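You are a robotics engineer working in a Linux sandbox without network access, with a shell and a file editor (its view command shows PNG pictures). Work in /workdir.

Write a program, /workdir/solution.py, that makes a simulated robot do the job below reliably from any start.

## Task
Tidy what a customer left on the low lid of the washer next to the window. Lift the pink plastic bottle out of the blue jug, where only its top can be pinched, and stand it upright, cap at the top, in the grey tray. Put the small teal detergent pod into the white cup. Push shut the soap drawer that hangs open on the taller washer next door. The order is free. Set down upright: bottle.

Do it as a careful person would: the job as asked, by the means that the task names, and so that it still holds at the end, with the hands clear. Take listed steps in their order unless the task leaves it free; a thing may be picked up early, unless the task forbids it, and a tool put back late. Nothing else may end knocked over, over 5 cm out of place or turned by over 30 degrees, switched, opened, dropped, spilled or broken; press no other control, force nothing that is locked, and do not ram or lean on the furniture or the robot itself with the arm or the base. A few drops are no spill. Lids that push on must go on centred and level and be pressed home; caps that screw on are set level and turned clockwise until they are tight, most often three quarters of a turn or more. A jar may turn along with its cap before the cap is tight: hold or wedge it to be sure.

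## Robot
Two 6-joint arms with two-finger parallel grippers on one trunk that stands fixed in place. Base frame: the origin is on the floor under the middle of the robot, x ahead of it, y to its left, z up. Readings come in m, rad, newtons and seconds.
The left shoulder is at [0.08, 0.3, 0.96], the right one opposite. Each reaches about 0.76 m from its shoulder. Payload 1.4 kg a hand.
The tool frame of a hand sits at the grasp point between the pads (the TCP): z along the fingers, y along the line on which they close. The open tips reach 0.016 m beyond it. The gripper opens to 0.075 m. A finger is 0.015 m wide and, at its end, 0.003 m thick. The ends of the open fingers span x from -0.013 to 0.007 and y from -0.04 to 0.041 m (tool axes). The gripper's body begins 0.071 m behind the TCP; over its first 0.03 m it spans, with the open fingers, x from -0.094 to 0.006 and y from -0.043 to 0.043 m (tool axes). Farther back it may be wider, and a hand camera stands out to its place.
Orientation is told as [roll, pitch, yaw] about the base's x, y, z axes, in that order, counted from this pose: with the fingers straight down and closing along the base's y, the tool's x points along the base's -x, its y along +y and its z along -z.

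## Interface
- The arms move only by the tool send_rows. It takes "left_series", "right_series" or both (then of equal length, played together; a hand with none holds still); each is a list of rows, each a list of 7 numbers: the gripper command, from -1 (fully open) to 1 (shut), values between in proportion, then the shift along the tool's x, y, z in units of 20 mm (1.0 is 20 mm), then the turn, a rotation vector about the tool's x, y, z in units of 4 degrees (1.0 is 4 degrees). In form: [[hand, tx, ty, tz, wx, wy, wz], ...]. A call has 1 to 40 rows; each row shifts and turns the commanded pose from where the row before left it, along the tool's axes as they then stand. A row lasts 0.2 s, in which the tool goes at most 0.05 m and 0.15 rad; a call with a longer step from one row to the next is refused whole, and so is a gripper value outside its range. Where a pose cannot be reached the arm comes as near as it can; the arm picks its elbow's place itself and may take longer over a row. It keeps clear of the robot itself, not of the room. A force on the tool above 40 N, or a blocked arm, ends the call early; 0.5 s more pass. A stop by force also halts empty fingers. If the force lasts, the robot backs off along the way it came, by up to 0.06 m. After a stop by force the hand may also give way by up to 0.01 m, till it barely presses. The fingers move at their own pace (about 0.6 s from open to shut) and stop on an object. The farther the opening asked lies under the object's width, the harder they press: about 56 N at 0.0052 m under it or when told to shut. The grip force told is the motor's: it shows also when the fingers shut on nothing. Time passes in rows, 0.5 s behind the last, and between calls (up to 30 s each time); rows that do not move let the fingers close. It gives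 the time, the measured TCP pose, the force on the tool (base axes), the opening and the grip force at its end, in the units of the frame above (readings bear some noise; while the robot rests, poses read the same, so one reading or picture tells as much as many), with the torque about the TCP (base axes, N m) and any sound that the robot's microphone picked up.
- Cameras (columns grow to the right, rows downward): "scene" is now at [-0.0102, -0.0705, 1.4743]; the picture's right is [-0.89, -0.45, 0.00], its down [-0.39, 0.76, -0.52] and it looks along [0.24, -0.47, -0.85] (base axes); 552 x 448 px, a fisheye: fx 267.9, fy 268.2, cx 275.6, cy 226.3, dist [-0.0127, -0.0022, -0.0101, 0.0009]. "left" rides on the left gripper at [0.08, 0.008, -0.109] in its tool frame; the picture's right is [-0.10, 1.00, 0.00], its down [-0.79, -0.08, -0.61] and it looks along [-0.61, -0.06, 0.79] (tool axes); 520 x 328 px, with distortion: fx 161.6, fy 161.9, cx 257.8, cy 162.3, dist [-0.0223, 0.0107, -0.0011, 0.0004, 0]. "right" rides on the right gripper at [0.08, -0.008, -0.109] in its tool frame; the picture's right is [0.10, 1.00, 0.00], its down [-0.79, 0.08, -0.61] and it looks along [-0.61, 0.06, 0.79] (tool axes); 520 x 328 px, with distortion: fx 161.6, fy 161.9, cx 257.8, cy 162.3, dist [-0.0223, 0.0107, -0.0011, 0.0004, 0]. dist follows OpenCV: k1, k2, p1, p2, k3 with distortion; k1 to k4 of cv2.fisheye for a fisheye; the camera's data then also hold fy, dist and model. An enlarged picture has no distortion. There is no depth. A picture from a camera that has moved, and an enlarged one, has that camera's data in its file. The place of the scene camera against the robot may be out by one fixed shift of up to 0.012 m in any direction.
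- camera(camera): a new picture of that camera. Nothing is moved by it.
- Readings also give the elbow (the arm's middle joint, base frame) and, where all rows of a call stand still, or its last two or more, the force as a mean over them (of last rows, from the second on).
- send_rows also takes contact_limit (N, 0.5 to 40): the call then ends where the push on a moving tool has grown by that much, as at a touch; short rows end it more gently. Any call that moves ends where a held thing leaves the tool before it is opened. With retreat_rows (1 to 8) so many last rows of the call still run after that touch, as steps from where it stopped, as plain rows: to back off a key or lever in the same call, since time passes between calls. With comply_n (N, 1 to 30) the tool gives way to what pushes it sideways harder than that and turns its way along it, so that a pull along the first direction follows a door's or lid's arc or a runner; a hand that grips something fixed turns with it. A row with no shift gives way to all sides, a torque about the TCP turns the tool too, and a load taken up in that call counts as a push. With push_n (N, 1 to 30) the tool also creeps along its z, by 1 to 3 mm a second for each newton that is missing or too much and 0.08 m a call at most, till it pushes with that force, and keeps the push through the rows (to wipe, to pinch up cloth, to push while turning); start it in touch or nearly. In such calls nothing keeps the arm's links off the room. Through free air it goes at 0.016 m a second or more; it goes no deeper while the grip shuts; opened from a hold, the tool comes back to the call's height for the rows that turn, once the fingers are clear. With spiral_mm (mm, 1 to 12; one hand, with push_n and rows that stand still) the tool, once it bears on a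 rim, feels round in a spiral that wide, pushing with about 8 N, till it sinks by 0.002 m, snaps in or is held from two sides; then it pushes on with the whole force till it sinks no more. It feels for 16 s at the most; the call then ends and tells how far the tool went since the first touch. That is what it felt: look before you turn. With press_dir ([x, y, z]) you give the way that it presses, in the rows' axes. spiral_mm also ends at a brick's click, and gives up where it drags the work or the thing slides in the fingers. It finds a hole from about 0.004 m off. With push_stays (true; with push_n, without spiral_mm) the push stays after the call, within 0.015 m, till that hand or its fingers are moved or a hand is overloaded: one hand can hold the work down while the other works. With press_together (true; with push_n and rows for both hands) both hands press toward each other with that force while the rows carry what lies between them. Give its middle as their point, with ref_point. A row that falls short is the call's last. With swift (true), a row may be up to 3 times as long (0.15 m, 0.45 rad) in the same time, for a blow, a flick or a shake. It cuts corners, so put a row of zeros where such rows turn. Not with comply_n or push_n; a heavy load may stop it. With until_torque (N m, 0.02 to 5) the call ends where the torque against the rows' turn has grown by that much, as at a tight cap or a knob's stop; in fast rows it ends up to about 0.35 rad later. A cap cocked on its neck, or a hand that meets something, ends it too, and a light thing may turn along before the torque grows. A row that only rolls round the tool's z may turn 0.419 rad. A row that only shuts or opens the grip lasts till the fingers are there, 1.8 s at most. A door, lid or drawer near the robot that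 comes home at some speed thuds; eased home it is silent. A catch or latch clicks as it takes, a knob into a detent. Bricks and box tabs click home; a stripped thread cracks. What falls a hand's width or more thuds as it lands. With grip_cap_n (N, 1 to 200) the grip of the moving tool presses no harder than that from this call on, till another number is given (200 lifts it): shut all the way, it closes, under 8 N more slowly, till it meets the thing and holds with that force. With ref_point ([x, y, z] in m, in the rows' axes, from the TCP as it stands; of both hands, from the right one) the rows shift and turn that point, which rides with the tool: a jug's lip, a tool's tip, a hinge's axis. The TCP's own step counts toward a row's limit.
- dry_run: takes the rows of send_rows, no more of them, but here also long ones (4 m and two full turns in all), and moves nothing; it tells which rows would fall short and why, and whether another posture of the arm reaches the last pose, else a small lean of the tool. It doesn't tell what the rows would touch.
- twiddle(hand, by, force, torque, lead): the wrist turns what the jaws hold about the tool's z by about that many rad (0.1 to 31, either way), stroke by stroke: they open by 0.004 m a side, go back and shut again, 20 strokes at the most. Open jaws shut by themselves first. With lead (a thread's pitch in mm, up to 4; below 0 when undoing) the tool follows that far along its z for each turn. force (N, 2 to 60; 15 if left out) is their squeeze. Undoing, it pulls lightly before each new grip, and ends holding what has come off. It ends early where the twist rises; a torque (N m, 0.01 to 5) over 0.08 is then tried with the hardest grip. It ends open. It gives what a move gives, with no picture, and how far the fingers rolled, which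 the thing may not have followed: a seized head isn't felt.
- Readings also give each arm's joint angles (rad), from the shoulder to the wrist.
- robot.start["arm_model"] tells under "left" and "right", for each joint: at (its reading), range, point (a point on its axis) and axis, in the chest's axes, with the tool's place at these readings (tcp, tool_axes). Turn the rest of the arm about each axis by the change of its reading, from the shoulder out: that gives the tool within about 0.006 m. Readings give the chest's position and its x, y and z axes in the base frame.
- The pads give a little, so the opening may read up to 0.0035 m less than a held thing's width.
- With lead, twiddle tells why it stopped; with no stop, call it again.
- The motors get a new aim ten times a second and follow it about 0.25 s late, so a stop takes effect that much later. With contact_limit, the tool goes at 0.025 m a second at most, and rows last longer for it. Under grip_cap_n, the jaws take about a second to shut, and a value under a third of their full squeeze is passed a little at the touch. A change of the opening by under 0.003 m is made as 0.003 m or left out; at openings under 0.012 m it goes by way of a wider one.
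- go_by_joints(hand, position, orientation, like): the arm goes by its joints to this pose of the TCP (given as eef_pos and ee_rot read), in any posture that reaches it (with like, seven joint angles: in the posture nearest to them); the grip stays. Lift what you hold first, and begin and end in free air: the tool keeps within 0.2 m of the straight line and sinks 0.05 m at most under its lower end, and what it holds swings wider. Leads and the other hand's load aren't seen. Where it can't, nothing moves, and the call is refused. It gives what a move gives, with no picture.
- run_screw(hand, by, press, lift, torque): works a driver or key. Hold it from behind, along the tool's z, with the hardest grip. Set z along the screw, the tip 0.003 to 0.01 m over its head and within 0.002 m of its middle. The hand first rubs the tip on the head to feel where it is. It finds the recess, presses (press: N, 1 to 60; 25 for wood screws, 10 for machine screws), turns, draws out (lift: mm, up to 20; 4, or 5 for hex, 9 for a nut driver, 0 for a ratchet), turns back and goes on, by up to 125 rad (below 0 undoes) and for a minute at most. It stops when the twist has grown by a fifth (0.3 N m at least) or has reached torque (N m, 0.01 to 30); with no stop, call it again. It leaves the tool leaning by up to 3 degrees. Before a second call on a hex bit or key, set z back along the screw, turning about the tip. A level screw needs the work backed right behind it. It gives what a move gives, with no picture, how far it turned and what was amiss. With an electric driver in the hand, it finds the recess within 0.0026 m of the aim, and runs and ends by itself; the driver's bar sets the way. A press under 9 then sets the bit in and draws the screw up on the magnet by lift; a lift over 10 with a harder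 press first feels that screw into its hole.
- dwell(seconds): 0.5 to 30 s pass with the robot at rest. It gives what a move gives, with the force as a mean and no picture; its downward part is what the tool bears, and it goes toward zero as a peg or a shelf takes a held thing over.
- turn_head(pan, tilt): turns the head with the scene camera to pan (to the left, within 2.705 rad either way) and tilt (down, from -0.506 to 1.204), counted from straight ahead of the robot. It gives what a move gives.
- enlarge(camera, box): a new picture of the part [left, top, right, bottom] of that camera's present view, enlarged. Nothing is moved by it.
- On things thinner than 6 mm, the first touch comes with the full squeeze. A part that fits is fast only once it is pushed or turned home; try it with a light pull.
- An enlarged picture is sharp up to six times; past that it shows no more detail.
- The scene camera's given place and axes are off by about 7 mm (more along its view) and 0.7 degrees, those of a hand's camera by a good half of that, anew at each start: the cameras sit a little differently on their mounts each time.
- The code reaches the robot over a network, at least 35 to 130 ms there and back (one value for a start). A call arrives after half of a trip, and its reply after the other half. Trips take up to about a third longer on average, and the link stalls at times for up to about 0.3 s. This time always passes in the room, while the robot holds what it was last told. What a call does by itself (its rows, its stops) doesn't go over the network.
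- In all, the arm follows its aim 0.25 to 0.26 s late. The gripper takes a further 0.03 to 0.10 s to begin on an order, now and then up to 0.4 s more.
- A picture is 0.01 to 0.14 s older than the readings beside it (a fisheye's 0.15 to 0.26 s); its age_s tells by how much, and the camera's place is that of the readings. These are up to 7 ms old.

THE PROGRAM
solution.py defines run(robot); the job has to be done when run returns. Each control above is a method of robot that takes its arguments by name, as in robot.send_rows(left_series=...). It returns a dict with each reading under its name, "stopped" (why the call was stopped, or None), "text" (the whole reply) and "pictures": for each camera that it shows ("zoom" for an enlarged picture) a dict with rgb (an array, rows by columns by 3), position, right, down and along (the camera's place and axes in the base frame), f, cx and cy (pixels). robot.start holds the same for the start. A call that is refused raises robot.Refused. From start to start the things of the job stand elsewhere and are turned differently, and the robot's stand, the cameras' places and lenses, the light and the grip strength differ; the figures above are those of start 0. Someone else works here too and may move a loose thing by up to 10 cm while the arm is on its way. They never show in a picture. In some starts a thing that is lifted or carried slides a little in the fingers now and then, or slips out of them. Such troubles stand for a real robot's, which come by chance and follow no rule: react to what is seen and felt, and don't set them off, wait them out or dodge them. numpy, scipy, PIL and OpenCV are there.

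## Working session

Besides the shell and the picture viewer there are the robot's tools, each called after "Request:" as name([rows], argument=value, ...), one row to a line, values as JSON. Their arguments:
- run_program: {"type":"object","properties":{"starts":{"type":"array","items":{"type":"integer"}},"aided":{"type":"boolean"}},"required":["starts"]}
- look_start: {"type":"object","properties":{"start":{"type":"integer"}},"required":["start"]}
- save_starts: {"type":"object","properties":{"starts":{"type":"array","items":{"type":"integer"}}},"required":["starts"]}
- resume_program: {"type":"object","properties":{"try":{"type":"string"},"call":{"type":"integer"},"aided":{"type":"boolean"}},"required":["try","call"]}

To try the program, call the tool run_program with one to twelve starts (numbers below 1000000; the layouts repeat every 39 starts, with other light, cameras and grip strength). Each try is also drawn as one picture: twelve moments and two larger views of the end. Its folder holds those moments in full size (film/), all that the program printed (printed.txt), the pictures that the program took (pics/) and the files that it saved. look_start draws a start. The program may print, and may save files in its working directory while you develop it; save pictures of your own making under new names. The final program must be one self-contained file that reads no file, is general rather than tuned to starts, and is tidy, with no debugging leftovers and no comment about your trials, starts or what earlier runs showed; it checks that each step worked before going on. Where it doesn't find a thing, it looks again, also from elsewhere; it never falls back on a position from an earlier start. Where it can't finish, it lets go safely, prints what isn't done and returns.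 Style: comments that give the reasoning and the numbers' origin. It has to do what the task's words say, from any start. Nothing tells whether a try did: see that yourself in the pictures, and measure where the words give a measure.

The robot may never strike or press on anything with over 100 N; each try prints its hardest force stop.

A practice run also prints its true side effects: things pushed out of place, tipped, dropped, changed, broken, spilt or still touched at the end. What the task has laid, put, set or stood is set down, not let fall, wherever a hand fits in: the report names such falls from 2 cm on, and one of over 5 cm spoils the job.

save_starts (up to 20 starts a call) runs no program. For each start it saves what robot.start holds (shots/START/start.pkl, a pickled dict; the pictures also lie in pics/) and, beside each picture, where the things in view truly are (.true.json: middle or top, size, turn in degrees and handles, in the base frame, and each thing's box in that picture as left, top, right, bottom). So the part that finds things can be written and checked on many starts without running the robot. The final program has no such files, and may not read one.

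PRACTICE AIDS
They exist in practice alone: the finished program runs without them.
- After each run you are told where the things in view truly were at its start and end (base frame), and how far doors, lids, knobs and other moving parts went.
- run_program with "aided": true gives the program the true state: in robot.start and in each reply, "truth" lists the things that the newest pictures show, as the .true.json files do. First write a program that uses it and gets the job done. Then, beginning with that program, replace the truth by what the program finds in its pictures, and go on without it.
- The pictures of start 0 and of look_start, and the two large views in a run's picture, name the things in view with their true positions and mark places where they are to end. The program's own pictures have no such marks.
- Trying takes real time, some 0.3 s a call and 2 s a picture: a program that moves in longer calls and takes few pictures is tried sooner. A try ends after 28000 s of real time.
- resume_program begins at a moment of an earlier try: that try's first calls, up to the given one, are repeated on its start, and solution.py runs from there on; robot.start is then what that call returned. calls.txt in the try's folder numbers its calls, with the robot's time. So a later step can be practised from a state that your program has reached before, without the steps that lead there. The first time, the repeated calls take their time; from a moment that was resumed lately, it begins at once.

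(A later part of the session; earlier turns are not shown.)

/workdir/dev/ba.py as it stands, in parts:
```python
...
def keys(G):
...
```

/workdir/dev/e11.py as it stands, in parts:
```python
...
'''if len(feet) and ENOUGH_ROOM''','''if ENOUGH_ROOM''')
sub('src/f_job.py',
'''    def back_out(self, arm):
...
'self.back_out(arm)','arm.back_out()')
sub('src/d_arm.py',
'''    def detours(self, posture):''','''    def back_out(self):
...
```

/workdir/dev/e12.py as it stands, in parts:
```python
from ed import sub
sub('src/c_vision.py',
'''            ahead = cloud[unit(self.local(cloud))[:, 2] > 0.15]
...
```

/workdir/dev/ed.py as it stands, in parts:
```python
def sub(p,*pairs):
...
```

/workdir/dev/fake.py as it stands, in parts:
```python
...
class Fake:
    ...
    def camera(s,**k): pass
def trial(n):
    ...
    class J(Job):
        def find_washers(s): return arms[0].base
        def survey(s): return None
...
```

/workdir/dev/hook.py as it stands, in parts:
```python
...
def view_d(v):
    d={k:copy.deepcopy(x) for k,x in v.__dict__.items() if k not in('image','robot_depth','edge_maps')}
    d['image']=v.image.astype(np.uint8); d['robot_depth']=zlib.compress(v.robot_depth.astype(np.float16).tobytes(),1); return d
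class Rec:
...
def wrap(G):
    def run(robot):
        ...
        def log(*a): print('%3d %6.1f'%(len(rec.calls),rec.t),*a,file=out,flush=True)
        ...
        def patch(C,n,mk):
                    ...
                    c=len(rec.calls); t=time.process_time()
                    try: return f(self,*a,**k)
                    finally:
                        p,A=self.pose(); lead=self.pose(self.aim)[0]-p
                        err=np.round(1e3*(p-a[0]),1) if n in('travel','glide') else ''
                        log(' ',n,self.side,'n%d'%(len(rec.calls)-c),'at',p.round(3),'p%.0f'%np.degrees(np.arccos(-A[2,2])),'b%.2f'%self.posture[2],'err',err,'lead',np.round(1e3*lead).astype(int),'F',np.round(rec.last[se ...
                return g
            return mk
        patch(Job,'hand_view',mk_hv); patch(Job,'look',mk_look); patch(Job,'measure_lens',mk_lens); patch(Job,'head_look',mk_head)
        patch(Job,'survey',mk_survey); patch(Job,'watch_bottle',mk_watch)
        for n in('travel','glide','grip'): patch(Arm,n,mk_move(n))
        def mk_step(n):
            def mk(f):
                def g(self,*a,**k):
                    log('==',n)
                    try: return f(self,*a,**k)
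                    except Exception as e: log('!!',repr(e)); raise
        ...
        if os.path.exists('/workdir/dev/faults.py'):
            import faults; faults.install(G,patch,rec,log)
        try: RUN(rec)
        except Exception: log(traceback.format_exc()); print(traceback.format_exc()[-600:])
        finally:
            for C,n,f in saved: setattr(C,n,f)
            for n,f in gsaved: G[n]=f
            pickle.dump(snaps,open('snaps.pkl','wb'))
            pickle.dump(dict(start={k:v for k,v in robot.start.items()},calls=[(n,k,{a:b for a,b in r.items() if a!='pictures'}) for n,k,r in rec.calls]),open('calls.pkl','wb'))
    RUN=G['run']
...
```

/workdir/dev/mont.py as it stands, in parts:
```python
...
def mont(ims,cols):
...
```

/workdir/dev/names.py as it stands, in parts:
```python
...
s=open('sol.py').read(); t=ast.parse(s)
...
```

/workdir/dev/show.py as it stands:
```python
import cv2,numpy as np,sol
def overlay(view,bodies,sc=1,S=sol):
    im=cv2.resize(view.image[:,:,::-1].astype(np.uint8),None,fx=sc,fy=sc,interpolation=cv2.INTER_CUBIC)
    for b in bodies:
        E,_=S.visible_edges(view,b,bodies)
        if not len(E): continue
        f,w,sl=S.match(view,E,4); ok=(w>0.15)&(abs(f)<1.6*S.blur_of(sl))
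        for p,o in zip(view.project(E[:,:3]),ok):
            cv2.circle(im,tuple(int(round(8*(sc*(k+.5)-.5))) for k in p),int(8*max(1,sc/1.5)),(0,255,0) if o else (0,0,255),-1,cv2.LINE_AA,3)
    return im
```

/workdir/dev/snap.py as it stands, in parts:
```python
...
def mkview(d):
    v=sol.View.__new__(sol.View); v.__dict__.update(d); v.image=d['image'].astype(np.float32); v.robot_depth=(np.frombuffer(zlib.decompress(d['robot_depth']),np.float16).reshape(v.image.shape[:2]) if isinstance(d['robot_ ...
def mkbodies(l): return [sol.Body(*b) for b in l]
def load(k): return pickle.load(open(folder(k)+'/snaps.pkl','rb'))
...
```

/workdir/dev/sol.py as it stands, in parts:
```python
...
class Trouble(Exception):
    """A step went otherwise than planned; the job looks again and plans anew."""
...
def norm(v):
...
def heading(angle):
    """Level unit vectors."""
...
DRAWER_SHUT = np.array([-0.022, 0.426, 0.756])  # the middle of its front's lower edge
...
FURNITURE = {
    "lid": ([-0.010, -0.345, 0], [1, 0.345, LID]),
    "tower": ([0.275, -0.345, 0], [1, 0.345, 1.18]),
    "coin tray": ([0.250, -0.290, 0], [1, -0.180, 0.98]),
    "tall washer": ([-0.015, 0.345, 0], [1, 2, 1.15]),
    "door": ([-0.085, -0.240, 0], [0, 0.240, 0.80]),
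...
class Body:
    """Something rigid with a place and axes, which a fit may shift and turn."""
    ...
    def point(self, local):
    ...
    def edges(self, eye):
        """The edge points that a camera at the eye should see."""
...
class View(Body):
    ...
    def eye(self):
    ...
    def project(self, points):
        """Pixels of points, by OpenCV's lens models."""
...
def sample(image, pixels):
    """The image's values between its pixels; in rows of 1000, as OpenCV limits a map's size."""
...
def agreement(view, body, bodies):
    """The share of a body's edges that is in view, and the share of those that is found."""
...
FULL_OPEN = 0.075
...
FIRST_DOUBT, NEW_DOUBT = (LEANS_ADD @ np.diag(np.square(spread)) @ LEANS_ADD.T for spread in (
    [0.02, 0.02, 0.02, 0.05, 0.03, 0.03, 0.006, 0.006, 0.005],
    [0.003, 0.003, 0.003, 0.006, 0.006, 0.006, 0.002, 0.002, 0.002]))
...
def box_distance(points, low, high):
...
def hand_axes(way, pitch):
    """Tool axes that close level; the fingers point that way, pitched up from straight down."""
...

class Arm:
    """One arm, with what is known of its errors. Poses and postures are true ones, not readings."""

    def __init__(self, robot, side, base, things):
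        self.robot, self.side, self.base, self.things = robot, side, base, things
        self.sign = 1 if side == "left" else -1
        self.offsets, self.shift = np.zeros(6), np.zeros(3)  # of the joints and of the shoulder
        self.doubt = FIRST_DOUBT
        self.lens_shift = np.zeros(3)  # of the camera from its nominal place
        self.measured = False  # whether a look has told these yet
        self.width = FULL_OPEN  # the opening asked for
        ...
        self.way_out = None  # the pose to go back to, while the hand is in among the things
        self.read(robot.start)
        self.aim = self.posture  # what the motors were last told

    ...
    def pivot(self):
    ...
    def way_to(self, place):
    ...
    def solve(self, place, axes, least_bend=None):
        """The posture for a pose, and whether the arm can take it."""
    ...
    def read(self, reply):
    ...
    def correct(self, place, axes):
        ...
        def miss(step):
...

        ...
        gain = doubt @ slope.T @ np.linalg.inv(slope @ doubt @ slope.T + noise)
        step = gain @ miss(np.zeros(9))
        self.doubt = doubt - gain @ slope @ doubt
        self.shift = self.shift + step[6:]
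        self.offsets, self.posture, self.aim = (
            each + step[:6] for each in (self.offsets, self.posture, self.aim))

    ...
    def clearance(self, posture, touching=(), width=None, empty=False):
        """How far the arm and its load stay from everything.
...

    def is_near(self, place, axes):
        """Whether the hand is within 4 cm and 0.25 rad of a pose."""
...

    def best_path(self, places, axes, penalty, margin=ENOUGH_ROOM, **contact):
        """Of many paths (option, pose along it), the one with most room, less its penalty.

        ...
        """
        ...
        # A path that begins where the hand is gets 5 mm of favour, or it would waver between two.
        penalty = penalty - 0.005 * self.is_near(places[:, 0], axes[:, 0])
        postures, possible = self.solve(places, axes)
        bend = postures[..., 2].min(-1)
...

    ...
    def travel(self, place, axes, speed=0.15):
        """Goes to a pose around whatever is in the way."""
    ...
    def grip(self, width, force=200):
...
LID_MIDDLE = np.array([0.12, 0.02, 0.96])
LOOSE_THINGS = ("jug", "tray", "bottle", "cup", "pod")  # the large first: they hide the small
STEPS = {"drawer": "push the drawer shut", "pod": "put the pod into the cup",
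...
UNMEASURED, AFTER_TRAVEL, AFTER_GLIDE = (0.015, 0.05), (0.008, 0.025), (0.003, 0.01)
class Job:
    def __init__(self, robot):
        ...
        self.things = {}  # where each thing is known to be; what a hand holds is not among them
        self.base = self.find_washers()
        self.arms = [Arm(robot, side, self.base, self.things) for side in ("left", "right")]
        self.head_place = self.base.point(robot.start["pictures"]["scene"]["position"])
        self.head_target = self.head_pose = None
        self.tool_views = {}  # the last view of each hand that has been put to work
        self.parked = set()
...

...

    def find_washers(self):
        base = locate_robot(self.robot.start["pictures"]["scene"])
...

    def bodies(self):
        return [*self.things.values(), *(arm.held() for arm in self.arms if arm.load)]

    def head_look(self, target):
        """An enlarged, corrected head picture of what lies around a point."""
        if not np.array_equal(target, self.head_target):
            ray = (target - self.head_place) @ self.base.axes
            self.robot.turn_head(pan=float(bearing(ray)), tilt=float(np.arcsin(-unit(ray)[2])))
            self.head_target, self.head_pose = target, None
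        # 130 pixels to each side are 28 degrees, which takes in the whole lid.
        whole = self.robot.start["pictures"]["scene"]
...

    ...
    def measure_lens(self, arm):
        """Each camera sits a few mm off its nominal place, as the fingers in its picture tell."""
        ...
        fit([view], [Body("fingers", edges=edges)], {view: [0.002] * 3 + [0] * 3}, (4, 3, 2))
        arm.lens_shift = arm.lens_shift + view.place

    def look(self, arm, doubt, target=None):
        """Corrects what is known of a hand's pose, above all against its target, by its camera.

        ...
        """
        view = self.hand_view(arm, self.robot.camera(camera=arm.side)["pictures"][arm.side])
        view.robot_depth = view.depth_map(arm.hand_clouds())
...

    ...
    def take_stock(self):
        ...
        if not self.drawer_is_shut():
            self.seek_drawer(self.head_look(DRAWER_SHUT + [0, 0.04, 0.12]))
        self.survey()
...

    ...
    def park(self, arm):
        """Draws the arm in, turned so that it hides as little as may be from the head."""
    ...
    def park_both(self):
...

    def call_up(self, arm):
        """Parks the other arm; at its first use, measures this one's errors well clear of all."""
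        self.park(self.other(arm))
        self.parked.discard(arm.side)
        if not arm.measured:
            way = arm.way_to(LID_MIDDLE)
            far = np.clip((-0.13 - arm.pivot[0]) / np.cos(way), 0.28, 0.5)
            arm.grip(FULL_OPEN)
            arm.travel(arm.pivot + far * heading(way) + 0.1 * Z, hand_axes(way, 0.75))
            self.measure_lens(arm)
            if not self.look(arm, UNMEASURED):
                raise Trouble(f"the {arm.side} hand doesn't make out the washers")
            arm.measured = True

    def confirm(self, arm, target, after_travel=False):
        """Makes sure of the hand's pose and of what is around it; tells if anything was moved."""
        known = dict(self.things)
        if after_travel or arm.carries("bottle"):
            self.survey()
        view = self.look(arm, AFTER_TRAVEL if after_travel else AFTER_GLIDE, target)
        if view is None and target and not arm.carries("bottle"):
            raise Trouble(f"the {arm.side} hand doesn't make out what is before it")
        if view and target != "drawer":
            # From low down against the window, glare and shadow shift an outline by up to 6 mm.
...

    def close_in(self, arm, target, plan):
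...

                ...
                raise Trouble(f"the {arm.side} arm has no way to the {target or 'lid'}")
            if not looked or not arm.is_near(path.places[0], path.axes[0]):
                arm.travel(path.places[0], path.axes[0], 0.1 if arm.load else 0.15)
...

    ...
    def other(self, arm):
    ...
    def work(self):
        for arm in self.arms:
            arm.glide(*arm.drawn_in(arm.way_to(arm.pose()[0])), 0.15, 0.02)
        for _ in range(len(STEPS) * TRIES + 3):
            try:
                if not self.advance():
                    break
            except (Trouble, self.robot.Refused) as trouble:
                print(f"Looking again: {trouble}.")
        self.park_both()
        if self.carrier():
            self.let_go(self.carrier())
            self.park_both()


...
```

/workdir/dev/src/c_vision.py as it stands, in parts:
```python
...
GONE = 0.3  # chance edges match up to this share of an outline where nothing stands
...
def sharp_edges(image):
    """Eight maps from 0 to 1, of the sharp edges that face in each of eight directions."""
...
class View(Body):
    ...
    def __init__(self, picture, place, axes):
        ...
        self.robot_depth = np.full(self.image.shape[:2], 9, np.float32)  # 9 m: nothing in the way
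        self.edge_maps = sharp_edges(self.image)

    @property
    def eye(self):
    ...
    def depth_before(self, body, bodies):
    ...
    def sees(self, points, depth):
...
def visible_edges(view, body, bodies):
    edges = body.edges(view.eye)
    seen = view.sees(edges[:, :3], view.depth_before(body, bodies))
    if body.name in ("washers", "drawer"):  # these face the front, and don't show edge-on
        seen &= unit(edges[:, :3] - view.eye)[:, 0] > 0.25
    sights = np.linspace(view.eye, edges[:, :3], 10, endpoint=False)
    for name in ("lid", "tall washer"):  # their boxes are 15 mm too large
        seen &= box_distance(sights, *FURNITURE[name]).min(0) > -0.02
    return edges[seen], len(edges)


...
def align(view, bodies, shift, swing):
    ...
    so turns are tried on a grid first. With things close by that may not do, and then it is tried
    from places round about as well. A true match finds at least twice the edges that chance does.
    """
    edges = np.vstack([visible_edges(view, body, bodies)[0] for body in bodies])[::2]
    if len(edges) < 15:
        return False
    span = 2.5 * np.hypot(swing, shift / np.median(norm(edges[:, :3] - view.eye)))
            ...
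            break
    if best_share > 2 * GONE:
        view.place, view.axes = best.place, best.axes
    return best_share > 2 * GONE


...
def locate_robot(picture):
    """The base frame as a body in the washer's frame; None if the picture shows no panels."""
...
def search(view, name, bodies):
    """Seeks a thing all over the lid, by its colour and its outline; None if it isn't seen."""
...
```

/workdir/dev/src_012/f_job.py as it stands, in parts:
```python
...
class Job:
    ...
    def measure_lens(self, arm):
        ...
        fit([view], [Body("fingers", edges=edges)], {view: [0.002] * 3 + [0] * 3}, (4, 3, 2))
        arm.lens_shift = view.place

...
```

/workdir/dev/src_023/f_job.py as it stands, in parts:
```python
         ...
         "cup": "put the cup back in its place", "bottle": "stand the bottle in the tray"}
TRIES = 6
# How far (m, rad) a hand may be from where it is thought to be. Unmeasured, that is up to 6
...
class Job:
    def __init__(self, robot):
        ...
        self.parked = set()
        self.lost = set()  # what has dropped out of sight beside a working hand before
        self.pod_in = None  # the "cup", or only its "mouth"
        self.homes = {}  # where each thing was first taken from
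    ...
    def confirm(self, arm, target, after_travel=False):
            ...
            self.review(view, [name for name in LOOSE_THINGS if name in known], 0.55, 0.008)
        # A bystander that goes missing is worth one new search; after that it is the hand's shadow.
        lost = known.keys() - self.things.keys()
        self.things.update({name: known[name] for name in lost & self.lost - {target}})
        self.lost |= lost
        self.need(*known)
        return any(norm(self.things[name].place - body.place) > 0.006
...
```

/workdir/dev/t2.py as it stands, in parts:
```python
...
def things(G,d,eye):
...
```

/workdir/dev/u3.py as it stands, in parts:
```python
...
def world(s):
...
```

View /workdir/dev/m.png

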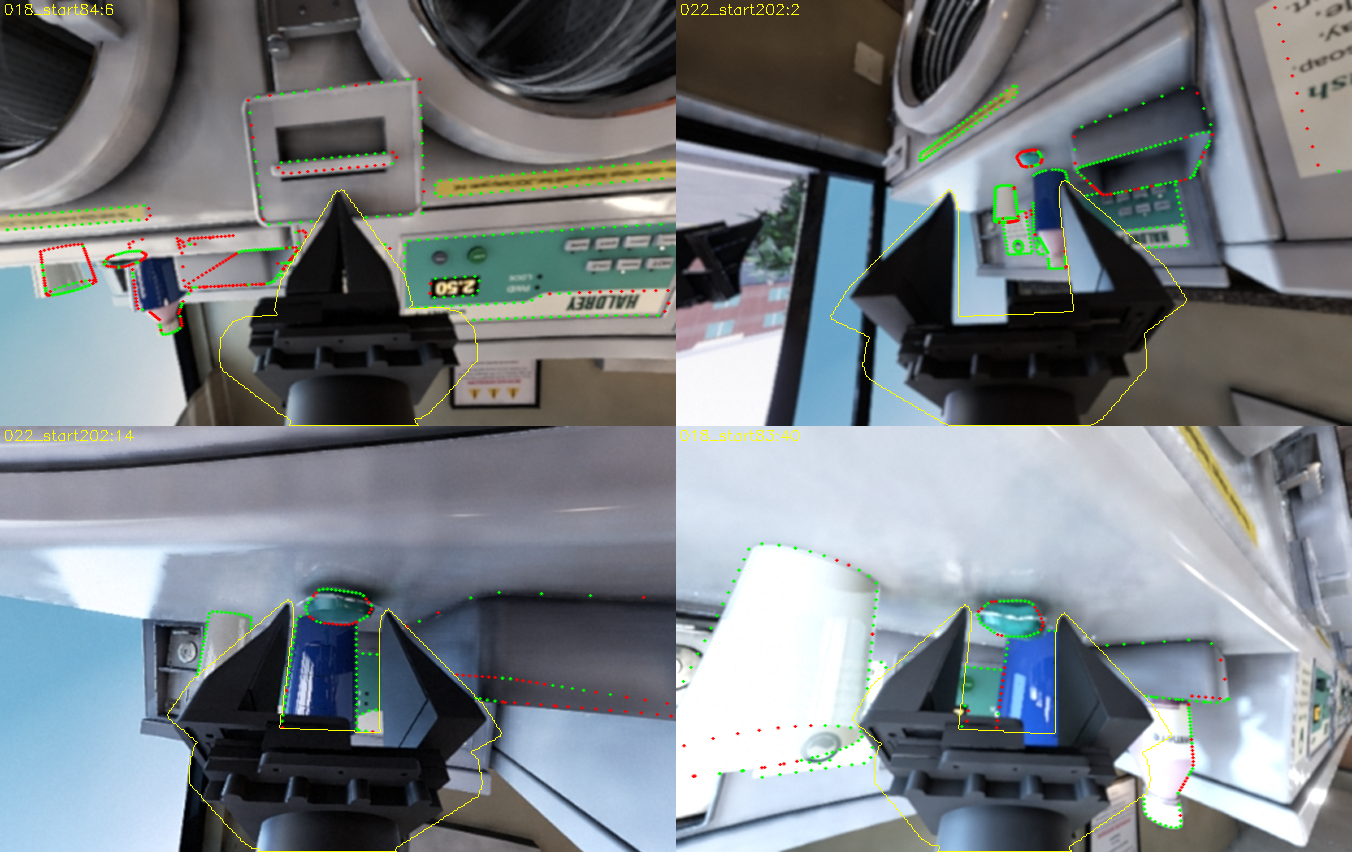

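```bash
cd /workdir/dev; cat > e13.py <<'EOF'
from ed import sub
sub('src/c_vision.py',
'''    sights = np.linspace(view.eye, edges[:, :3], 10, endpoint=False)
    for name in ("lid", "tall washer"):  # their boxes are 15 mm too large
        seen &= box_distance(sights, *FURNITURE[name]).min(0) > -0.02
''','''    sights = np.linspace(view.eye, edges[:, :3], 10, endpoint=False)
    for name in ("lid", "tall washer"):  # their boxes are 15 mm too wide, but not too high
        seen &= box_distance(sights - 0.015 * Z, *FURNITURE[name]).min(0) > -0.02
''',
'''    from places round about as well. A true match finds at least twice the edges that chance does.
    """
''','''    from places round about as well.
    """
    # A true match finds about twice the edges that chance does, which gains by a wider search.
    needed = np.interp(shift, [0.003, 0.008], [0.5, 0.6])
''',
'''    if best_share > 2 * GONE:
        view.place, view.axes = best.place, best.axes
    return best_share > 2 * GONE
''','''    if best_share > needed:
        view.place, view.axes = best.place, best.axes
    return best_share > needed
''')
sub('src/d_arm.py',
'''class Arm:
''','''def are_near(place, axes, other_place, other_axes):
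    """Whether two poses are within 4 cm and 0.25 rad of each other."""
    return ((norm(place - other_place) < 0.04)
            & ((axes * other_axes).sum((-1, -2)) > 1 + 2 * np.cos(0.25)))


class Arm:
''',
'''        self.read(robot.start)
''','''        self.shunned = []  # the poses from which something has gone wrong
        self.read(robot.start)
''',
'''        step = gain @ miss(np.zeros(9))
        self.doubt = doubt - gain @ slope @ doubt
        self.shift = self.shift + step[6:]
''','''        self.adjust(gain @ miss(np.zeros(9)), doubt - gain @ slope @ doubt)

    def forget_errors(self):
        self.adjust(-np.r_[self.offsets, self.shift], FIRST_DOUBT)
        self.lens_shift = np.zeros(3)

    def adjust(self, step, doubt):
        self.doubt, self.shift = doubt, self.shift + step[6:]
''',
('    def is_near(self','    def best_path('),'',
'''        penalty = penalty - 0.005 * self.is_near(places[:, 0], axes[:, 0])
''','''        # Each failure there takes 4 mm off, so that a new try soon goes another way.
        penalty = penalty - 0.005 * are_near(places[:, 0], axes[:, 0], *self.pose())
        for pose in self.shunned:
            penalty += 0.004 * are_near(places[:, 0], axes[:, 0], *pose)
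''')
sub('src/f_job.py',
'''LOOSE_THINGS =''','''BETWEEN_PANELS = DRAWER_SHUT + [0, 0.04, 0.12]
LOOSE_THINGS =''',
'''        self.base = self.find_washers()
        self.arms = [Arm(robot, side, self.base, self.things) for side in ("left", "right")]
        self.head_place = self.base.point(robot.start["pictures"]["scene"]["position"])
        self.head_target = self.head_pose = None
''','''        self.base = Body("base")
        self.head_place = self.head_target = self.head_pose = None
        self.find_stand(robot.start["pictures"]["scene"])
        self.arms = [Arm(robot, side, self.base, self.things) for side in ("left", "right")]
''',
('    def find_washers(','    def bodies('),
'''    def picture(self, camera):
        return self.robot.camera(camera=camera)["pictures"][camera]

    def find_stand(self, picture):
        """Finds where the robot stands, from a picture of the head or from others round about."""
        base = locate_robot(picture)
        for pan in (-0.4, 0.3, -1.1, 1.0):
            if base is None:
                self.robot.turn_head(pan=pan, tilt=0.7)
                picture = self.picture("scene")
                base = locate_robot(picture)
        if base is None:
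            raise Trouble("the washers are not to be seen")
        self.base.place, self.base.axes = base.place, base.axes
        self.head_place, self.head_target = base.point(picture["position"]), None

''',
'''    def head_look(self, target):
        """An enlarged, corrected head picture of what lies around a point."""
        if not np.array_equal''','''    def face(self, target):
        if not np.array_equal''',
'''        # 130 pixels to each side''','''
    def head_look(self, target):
        """An enlarged, corrected head picture of what lies around a point."""
        self.face(target)
        # 130 pixels to each side''',
'''self.robot.camera(camera=arm.side)["pictures"][arm.side]''','''self.picture(arm.side)''',
'''arm.lens_shift = arm.lens_shift + view.place''','''arm.lens_shift = view.place''',
'''self.head_look(DRAWER_SHUT + [0, 0.04, 0.12])''','''self.head_look(BETWEEN_PANELS)''',
('    def call_up(','    def confirm('),
'''    def call_up(self, arm):
        self.park(self.other(arm))
        self.parked.discard(arm.side)
        if not arm.measured:
            self.measure(arm)

    def measure(self, arm):
        """Finds an arm's errors, 13 cm clear of the washers; after a failure at another pitch."""
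        arm.forget_errors()
        way, pitch = arm.way_to(LID_MIDDLE), (0.75, 0.6, 0.9)[len(arm.shunned) % 3]
        far = np.clip((-0.13 - arm.pivot[0]) / np.cos(way), 0.28, 0.5)
        arm.grip(FULL_OPEN)
        arm.travel(arm.pivot + far * heading(way) + 0.1 * Z, hand_axes(way, pitch))
        self.measure_lens(arm)
        if not self.look(arm, UNMEASURED):
            raise Trouble(f"the {arm.side} hand doesn't make out the washers")
        arm.measured = True

''',
'''            raise Trouble(f"the {arm.side} hand doesn't make out what is before it")
''','''            arm.measured = arm.load is not None  # an empty hand is measured anew
            raise Trouble(f"the {arm.side} hand doesn't make out what is before it")
''',
'''arm.is_near(path.places[0], path.axes[0])''','''are_near(path.places[0], path.axes[0], *arm.pose())''',
'''0.15, 0.02)
        for _ in range(len''','''0.15, 0.02)
        self.park_both()
        # One panel alone fixes the stand poorly, and the arms may have hidden the other till now.
        self.face(BETWEEN_PANELS)
        self.find_stand(self.picture("scene"))
        for _ in range(len''',
'''                print(f"Looking again: {trouble}.")
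''','''                print(f"Looking again: {trouble}.")
                for arm in self.arms:
                    if arm.side not in self.parked:
                        arm.shunned.append(arm.way_out or arm.pose())
''')
sub('fake.py','''def find_washers(s): return arms[0].base''','''def find_stand(s,p): s.base.place,s.base.axes=arms[0].base.place,arms[0].base.axes; s.head_place=s.base.point([0,0,1.47])
        def face(s,t): pass
        def picture(s,c): pass''')
sub('hook.py','''        patch(Job,'hand_view',''','''        def mk_stand(f):
            def g(self,pic):
                f(self,pic); snaps_extra.append(pic)
                if F: log('stand error',np.round(1e3*(self.base.place+F[0].T@F[1])[:2]),'%.1f'%np.degrees(G['bearing'](self.base.axes[:,0])-G['bearing'](F[0][0])))
            return g
        snaps_extra=[]; patch(Job,'find_stand',mk_stand)
        patch(Job,'hand_view',''','''pickle.dump(dict(start=''','''pickle.dump(dict(stands=snaps_extra,start=''')
EOF
python e13.py; python build.py dev; python names.py; awk 'length>100{print FILENAME": "FNR": "$0}' src/*.py; OMP_NUM_THREADS=1 python -W ignore fake.py 2 8 23 7
cat > y5.py <<'EOF'
from sol import *
from u3 import world
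bad=[];low=1
for n in range(39):
    th,arms=world(n); th.pop('drawer')
    for arm in arms:
        for pitch in(.75,.6,.9):
            way=arm.way_to(LID_MIDDLE); far=np.clip((-0.13-arm.pivot[0])/np.cos(way),.28,.5)
            q,ok=arm.solve(arm.pivot+far*heading(way)+.1*Z,hand_axes(way,pitch)); low=min(low,arm.clearance(q))
            if not ok: bad.append((n,arm.side[0],pitch,round(float(far),2)))
print(low,len(bad),bad[:20])
EOF
python y5.py
```

```text
unused def run
unused arg hand_view self
unused arg check_hold self
unused arg release self
undefined set()
 2 123s  53 calls cpu  5 low 0.024 left close_in          tilt  3 podtilt 40; slant 9 h 0.25 roll -1.8; None; 
 8 172s  89 calls cpu 12 low 0.025 right close_in bottle  tilt  6 cup [ 1. -7.]; podtilt 40; slant 13 h 0.27 roll -1.8; cup [-1.  7.]; None; 
23 112s  53 calls cpu  4 low 0.029 right close_in bottle  tilt  0 podtilt 29; slant 23 h 0.28 roll -1.2; None; 
 7 123s  53 calls cpu  5 low 0.022 right close_in bottle  tilt 20 podtilt 36; slant 17 h 0.30 roll -1.8; None; 
0.10121952741612837 0 []
```

```bash
cd /workdir/runs/023_start398; ls pics/*.png | sed 's/pics\///; s/.png//' | tr '\n' ' '; echo; grep -E 'camera|enlarge' calls.txt | awk '{printf "%s:%d%s ",$1,$2,substr($4,1,1)}'; echo; grep -E '==|!!|TRUTH|text' ../024_start398/log.txt | sed 's/  */ /g' | cut -c1-110
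```

```text
000_left 000_right 000_scene 008_zoom 010_zoom 016_zoom 017_left 023_zoom 024_left 031_left 036_left 048_zoom 050_zoom 055_zoom 056_right 061_zoom 062_right 067_right 070_right 084_zoom 085_right 088_right 090_right 092_right 101_zoom 106_zoom 107_right 111_right 115_right 134_zoom 135_right 139_zoom 140_right 144_zoom 145_right 149_zoom 150_right 153_right 160_zoom 164_zoom 165_right 171_right 179_right 195_zoom 200_zoom 201_right 204_right 207_right 226_zoom 227_right 234_right 238_zoom 242_zoom 243_right 246_zoom 249_zoom 250_right 253_zoom 256_zoom 257_right 262_right 265_right 272_right 275_zoom 279_zoom 280_right 286_right 291_right 309_zoom 310_right 313_right 316_right 318_right 325_zoom 
6:14e 8:15e 12:26e 13:26c 17:39e 18:39c 24:45c 28:50c 37:73e 39:74e 43:84e 44:84c 48:89e 49:90c 53:94c 56:96c 67:110e 68:110c 71:113c 73:114c 75:115c 82:125e 86:134e 87:134c 91:138c 94:140c 111:158e 112:158c 115:165e 116:165c 120:170e 121:170c 125:173e 126:173c 128:178c 134:191e 138:199e 139:199c 144:204c 152:210c 166:234e 170:242e 171:242c 174:245c 177:248c 194:268e 195:268c 202:274c 205:280e 209:288e 210:288c 213:294e 215:300e 216:301c 219:306e 222:313e 223:314c 227:317c 230:319c 237:331c 239:338e 243:344e 244:344c 250:351c 255:354c 272:372e 273:372c 276:374c 278:375c 280:376c 287:387e 
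 8 15.8 == shut_drawer
 26 56.8 text: heard: click | stopped in row 15 (left hand): the force on the tool changed by as much as was a
 32 67.6 == put_pod_in_cup
 32 67.6 == make_way
 32 67.6 == move_cup
 52 96.8 TRUTH cup [-4. 0. 0.] 1
 53 97.8 TRUTH cup [2. 0. 6.] 1
 54 98.6 TRUTH cup [ 0. 0. 12.] 0
 55 99.6 TRUTH cup [0. 0. 8.] 0
 55 100.5 == stand
 56 100.5 TRUTH cup [ 7. -67. 20.] 2
 57 103.5 TRUTH cup [ 2. -1. -17.] 0
 60 104.4 TRUTH cup [ -1. 0. -20.] 0
 63 106.9 TRUTH cup [ 0. -1. -8.] 1
 72 119.4 == move_bottle
101 150.6 == stand
124 184.2 == put_pod_in_cup
152 216.1 text: stopped in row 1 (right hand): the held thing left the tool; the commanded pose is now the mea
184 248.0 == look_down
188 264.3 == move_cup
206 282.8 TRUTH cup [ 2. -1. 8.] 0
207 283.5 TRUTH cup [ 3. -1. 12.] 1
208 284.5 TRUTH cup [-1. 1. 7.] 0
208 285.5 == stand
209 285.5 TRUTH cup [-6. 70. 19.] 2
210 288.6 TRUTH cup [ -2. 0. -16.] 1
213 289.6 TRUTH cup [ -3. 1. -21.] 1
215 291.3 TRUTH cup [-1. -1. -7.] 0
```

```bash
cd /workdir/dev; cat > raw.py <<'EOF'
import sys,glob,cv2
from mont import mont
ims=[]
for a in sys.argv[3:]:
    k,idx=a.split(':')
    for i in idx.split(','):
        im=cv2.imread(glob.glob(f'/workdir/runs/{k}/pics/{int(i):03d}_*.png')[0]); im=im[60:388,16:536] if im.shape[0]>400 else im
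        im=cv2.resize(im,None,fx=float(sys.argv[2]),fy=float(sys.argv[2]),interpolation=cv2.INTER_AREA); cv2.putText(im,k[9:]+':'+i,(3,14),0,0.5,(0,0,255),1); ims.append(im)
cv2.imwrite('/workdir/dev/m.png',mont(ims,int(sys.argv[1])))
EOF
python raw.py 4 0.7 023_start398:179,195,207,226,227,234,238,243,250,257,265,272,275,280,286,291
```

```text
(no output)
```

View /workdir/dev/m.png

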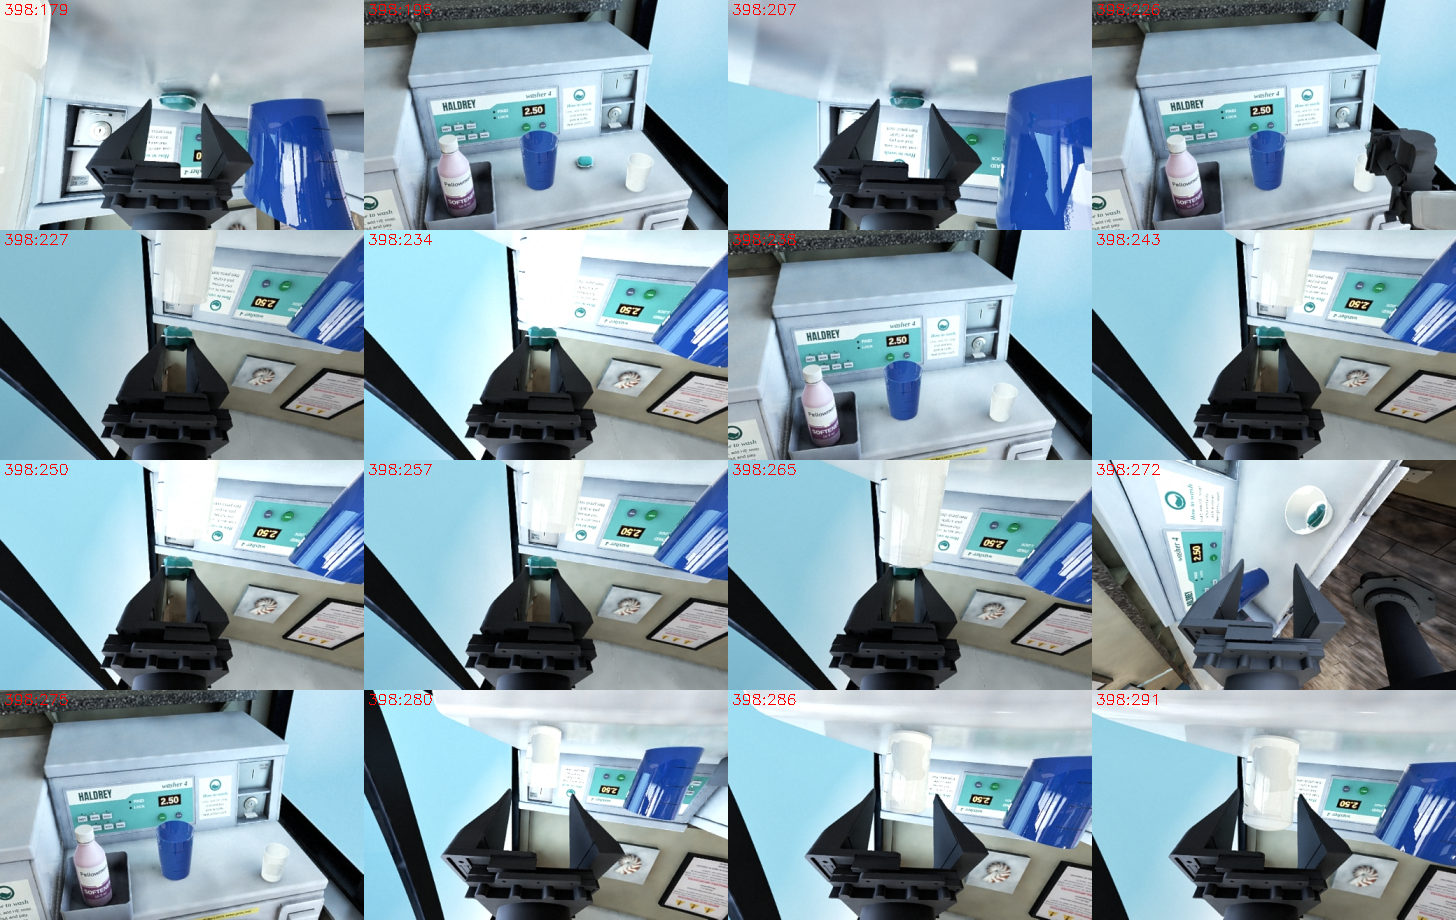

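```bash
cd /workdir/dev; python - <<'EOF'
import cv2,numpy as np
for i in(227,234,243,250):
    im=cv2.imread(f'../runs/023_start398/pics/{i}_right.png')[...,::-1]
    print(i,im.reshape(-1,3).max(0),im[40,270:330:5].min(-1),im[80:135:5,262].min(-1))
EOF
cat > y6.py <<'EOF'
# cup's shown/found in hand views where it truly stands in place
import pickle,glob,sys,numpy as np,sol,cv2
from sol import *
from snap import mkview,mkbodies
VE=sol.visible_edges
def one(d):
    o=[]
    for i,s in enumerate(pickle.load(open(d,'rb'))):
        if s['tag'] in('left','right','head') and s['F'] and 'cup' not in s['held']:
            B=mkbodies(s['bodies']); F=s['F']; t=F[0].T@(np.array(s['T']['cup']['centre'])-F[1]); c=[b for b in B if b.name=='cup']
            if not c: continue
            v=mkview(s['view']); e=np.hypot(*(c[0].place-t)[:2]); row=[]
            if v.eye[1]>0.3 and s['tag']!='head': continue
            for th in(256,244,236,228):
                burnt=cv2.erode(cv2.GaussianBlur(v.image.min(-1),None,1),np.ones((5,5)))
                def ve(view,body,bodies):
                    E,n=VE(view,body,bodies); return E[sample(burnt,view.project(E[:,:3]))[:,0]<th],n
                sol.visible_edges=ve; row+=agreement(v,c[0],B)
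            o.append((d[8:-10]+':%d'%i,e,row))
    return o
if __name__=='__main__':
    from multiprocessing import Pool
    R=sum(Pool(2).map(one,[d for d in sorted(glob.glob('../runs/*/snaps.pkl')) if d[8:11]>='016' and d[8:11] not in('020','021') and '392' not in d]),[])
    R=[r for r in R if r[2][0]>.5]
    for r in sorted([r for r in R if r[1]<.005],key=lambda r:r[2][1])[:12]: print(r[0],np.round(r[2],2))
    print('moved')
    for r in sorted([r for r in R if r[1]>.02],key=lambda r:-r[2][1])[:8]: print(r[0],np.round(r[2],2))
EOF
OMP_NUM_THREADS=1 python -W ignore y6.py
```

```text
227 [255 255 255] [229 228 228 213 218 217 215 184 167 166 165 163] [219 221 216 215 215 214 194 191 132 153 195]
234 [255 255 255] [254 254 254 254 254 253 253 255 239 161 160 157] [255 255 251 255 255 254 255 255 254 254 254]
243 [255 255 255] [237 245 250 249 235 236 238 237 230 172 174 175] [247 254 251 249 241 233 214 212 191 107 179]
250 [255 255 255] [255 255 252 254 254 254 253 250 190 188 191 188] [255 255 254 253 252 252 252 225 214 199 232]
018_start98:2 [0.9  0.37 0.9  0.37 0.9  0.37 0.9  0.37]
018_start98:9 [0.68 0.39 0.68 0.39 0.68 0.39 0.68 0.39]
019_start110:2 [0.61 0.41 0.61 0.41 0.61 0.41 0.61 0.41]
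019_start116:2 [0.62 0.43 0.62 0.43 0.62 0.43 0.62 0.43]
024_start398:39 [0.72 0.43 0.57 0.52 0.5  0.56 0.42 0.58]
018_start83:40 [0.82 0.43 0.65 0.54 0.65 0.54 0.64 0.55]
022_start204:2 [0.7  0.44 0.7  0.44 0.7  0.44 0.7  0.44]
019_start83:2 [1.   0.45 1.   0.45 1.   0.45 1.   0.45]
019_start107:9 [1.   0.45 1.   0.45 0.95 0.47 0.95 0.47]
018_start87:13 [0.9  0.46 0.9  0.46 0.9  0.46 0.8  0.5 ]
019_start83:12 [0.55 0.46 0.55 0.46 0.55 0.46 0.55 0.46]
018_start83:2 [1.   0.47 1.   0.47 1.   0.47 1.   0.47]
moved
017_start1:49 [1.   0.56 1.   0.56 1.   0.56 1.   0.56]
017_start1:51 [1.   0.37 1.   0.37 1.   0.37 0.96 0.38]
017_start1:50 [1.   0.35 1.   0.35 1.   0.35 0.98 0.36]
017_start1:11 [1.   0.17 1.   0.17 1.   0.17 0.94 0.18]
018_start101:47 [0.75 0.12 0.75 0.12 0.75 0.12 0.75 0.12]
```

```bash
cd /workdir/dev; cat > e14.py <<'EOF'
from ed import sub
sub('src/c_vision.py',
'''        self.edge_maps = sharp_edges(self.image)
''','''        self.edge_maps = sharp_edges(self.image)
        self.darkest_near = cv2.erode(self.image.min(-1), np.ones((5, 5)))
''',
'''    seen = view.sees(edges[:, :3], view.depth_before(body, bodies))
    if body.name in''','''    seen = view.sees(edges[:, :3], view.depth_before(body, bodies))
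    # Where glare has burnt the picture white, a missing edge tells nothing.
    seen &= sample(view.darkest_near, view.project(edges[:, :3]))[:, 0] < 236
    if body.name in''')
sub('src/f_job.py',
'TRIES = 6','TRIES = 8',
'''        self.lost = set()  # what has dropped out of sight beside a working hand before
''','''        self.lost = collections.Counter()  # how often each thing has vanished beside a hand
''',
'''        # A bystander that goes missing is worth one new search; after that it is the hand's shadow.
        lost = known.keys() - self.things.keys()
        self.things.update({name: known[name] for name in lost & self.lost - {target}})
        self.lost |= lost
''','''        # What vanishes is sought anew, a bystander once and the target three times. If it keeps
        # vanishing when the hand comes near, that is glare or the hand's shadow.
        for name in known.keys() - self.things.keys():
            self.lost[name] += 1
            if self.lost[name] > (3 if name == target else 1):
                self.things[name] = known[name]
''')
sub('snap.py','v.edge_maps=sol.sharp_edges(v.image);','v.edge_maps=sol.sharp_edges(v.image); v.darkest_near=cv2.erode(v.image.min(-1),np.ones((5,5)));')
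sub('hook.py',"'robot_depth','edge_maps')","'robot_depth','edge_maps','darkest_near')")
EOF
python e14.py; python build.py dev; python names.py | tail -1;  awk 'length>100{print FILENAME": "FNR": "$0}' src/*.py; OMP_NUM_THREADS=1 python -W ignore y3.py 016 6; cp -r src src_025; python build.py final; cp ../solution.py final_025.py; python build.py dev
```

```text
undefined set()
head [0.8  0.84 0.85 0.85 0.85 0.85 0.86 0.86] hand 692 [0.66 0.73 0.79 0.84]
0.61  81 was 7/69 jug 38/63 bot 22/49 024_start401:48 right []
0.61 206 was 6/85 jug 27/81 tra 32/63 cup 65/54 pod 100/48 bot 36/57 018_start83:40 right []
0.63 167 was 2/89 jug 63/74 tra 53/41 cup 36/62 pod 100/74 022_start202:14 right []
0.64 507 was 43/90 dra 95/85 jug 27/40 tra 91/32 bot 25/55 cup 84/37 pod 100/32 018_start84:6 left []
0.66 407 was 31/81 jug 40/92 tra 100/71 bot 24/65 cup 100/41 pod 100/37 022_start202:2 left []
0.66 196 was 9/89 jug 33/85 tra 17/41 pod 100/58 cup 81/62 bot 14/54 017_start53:36 right []
```

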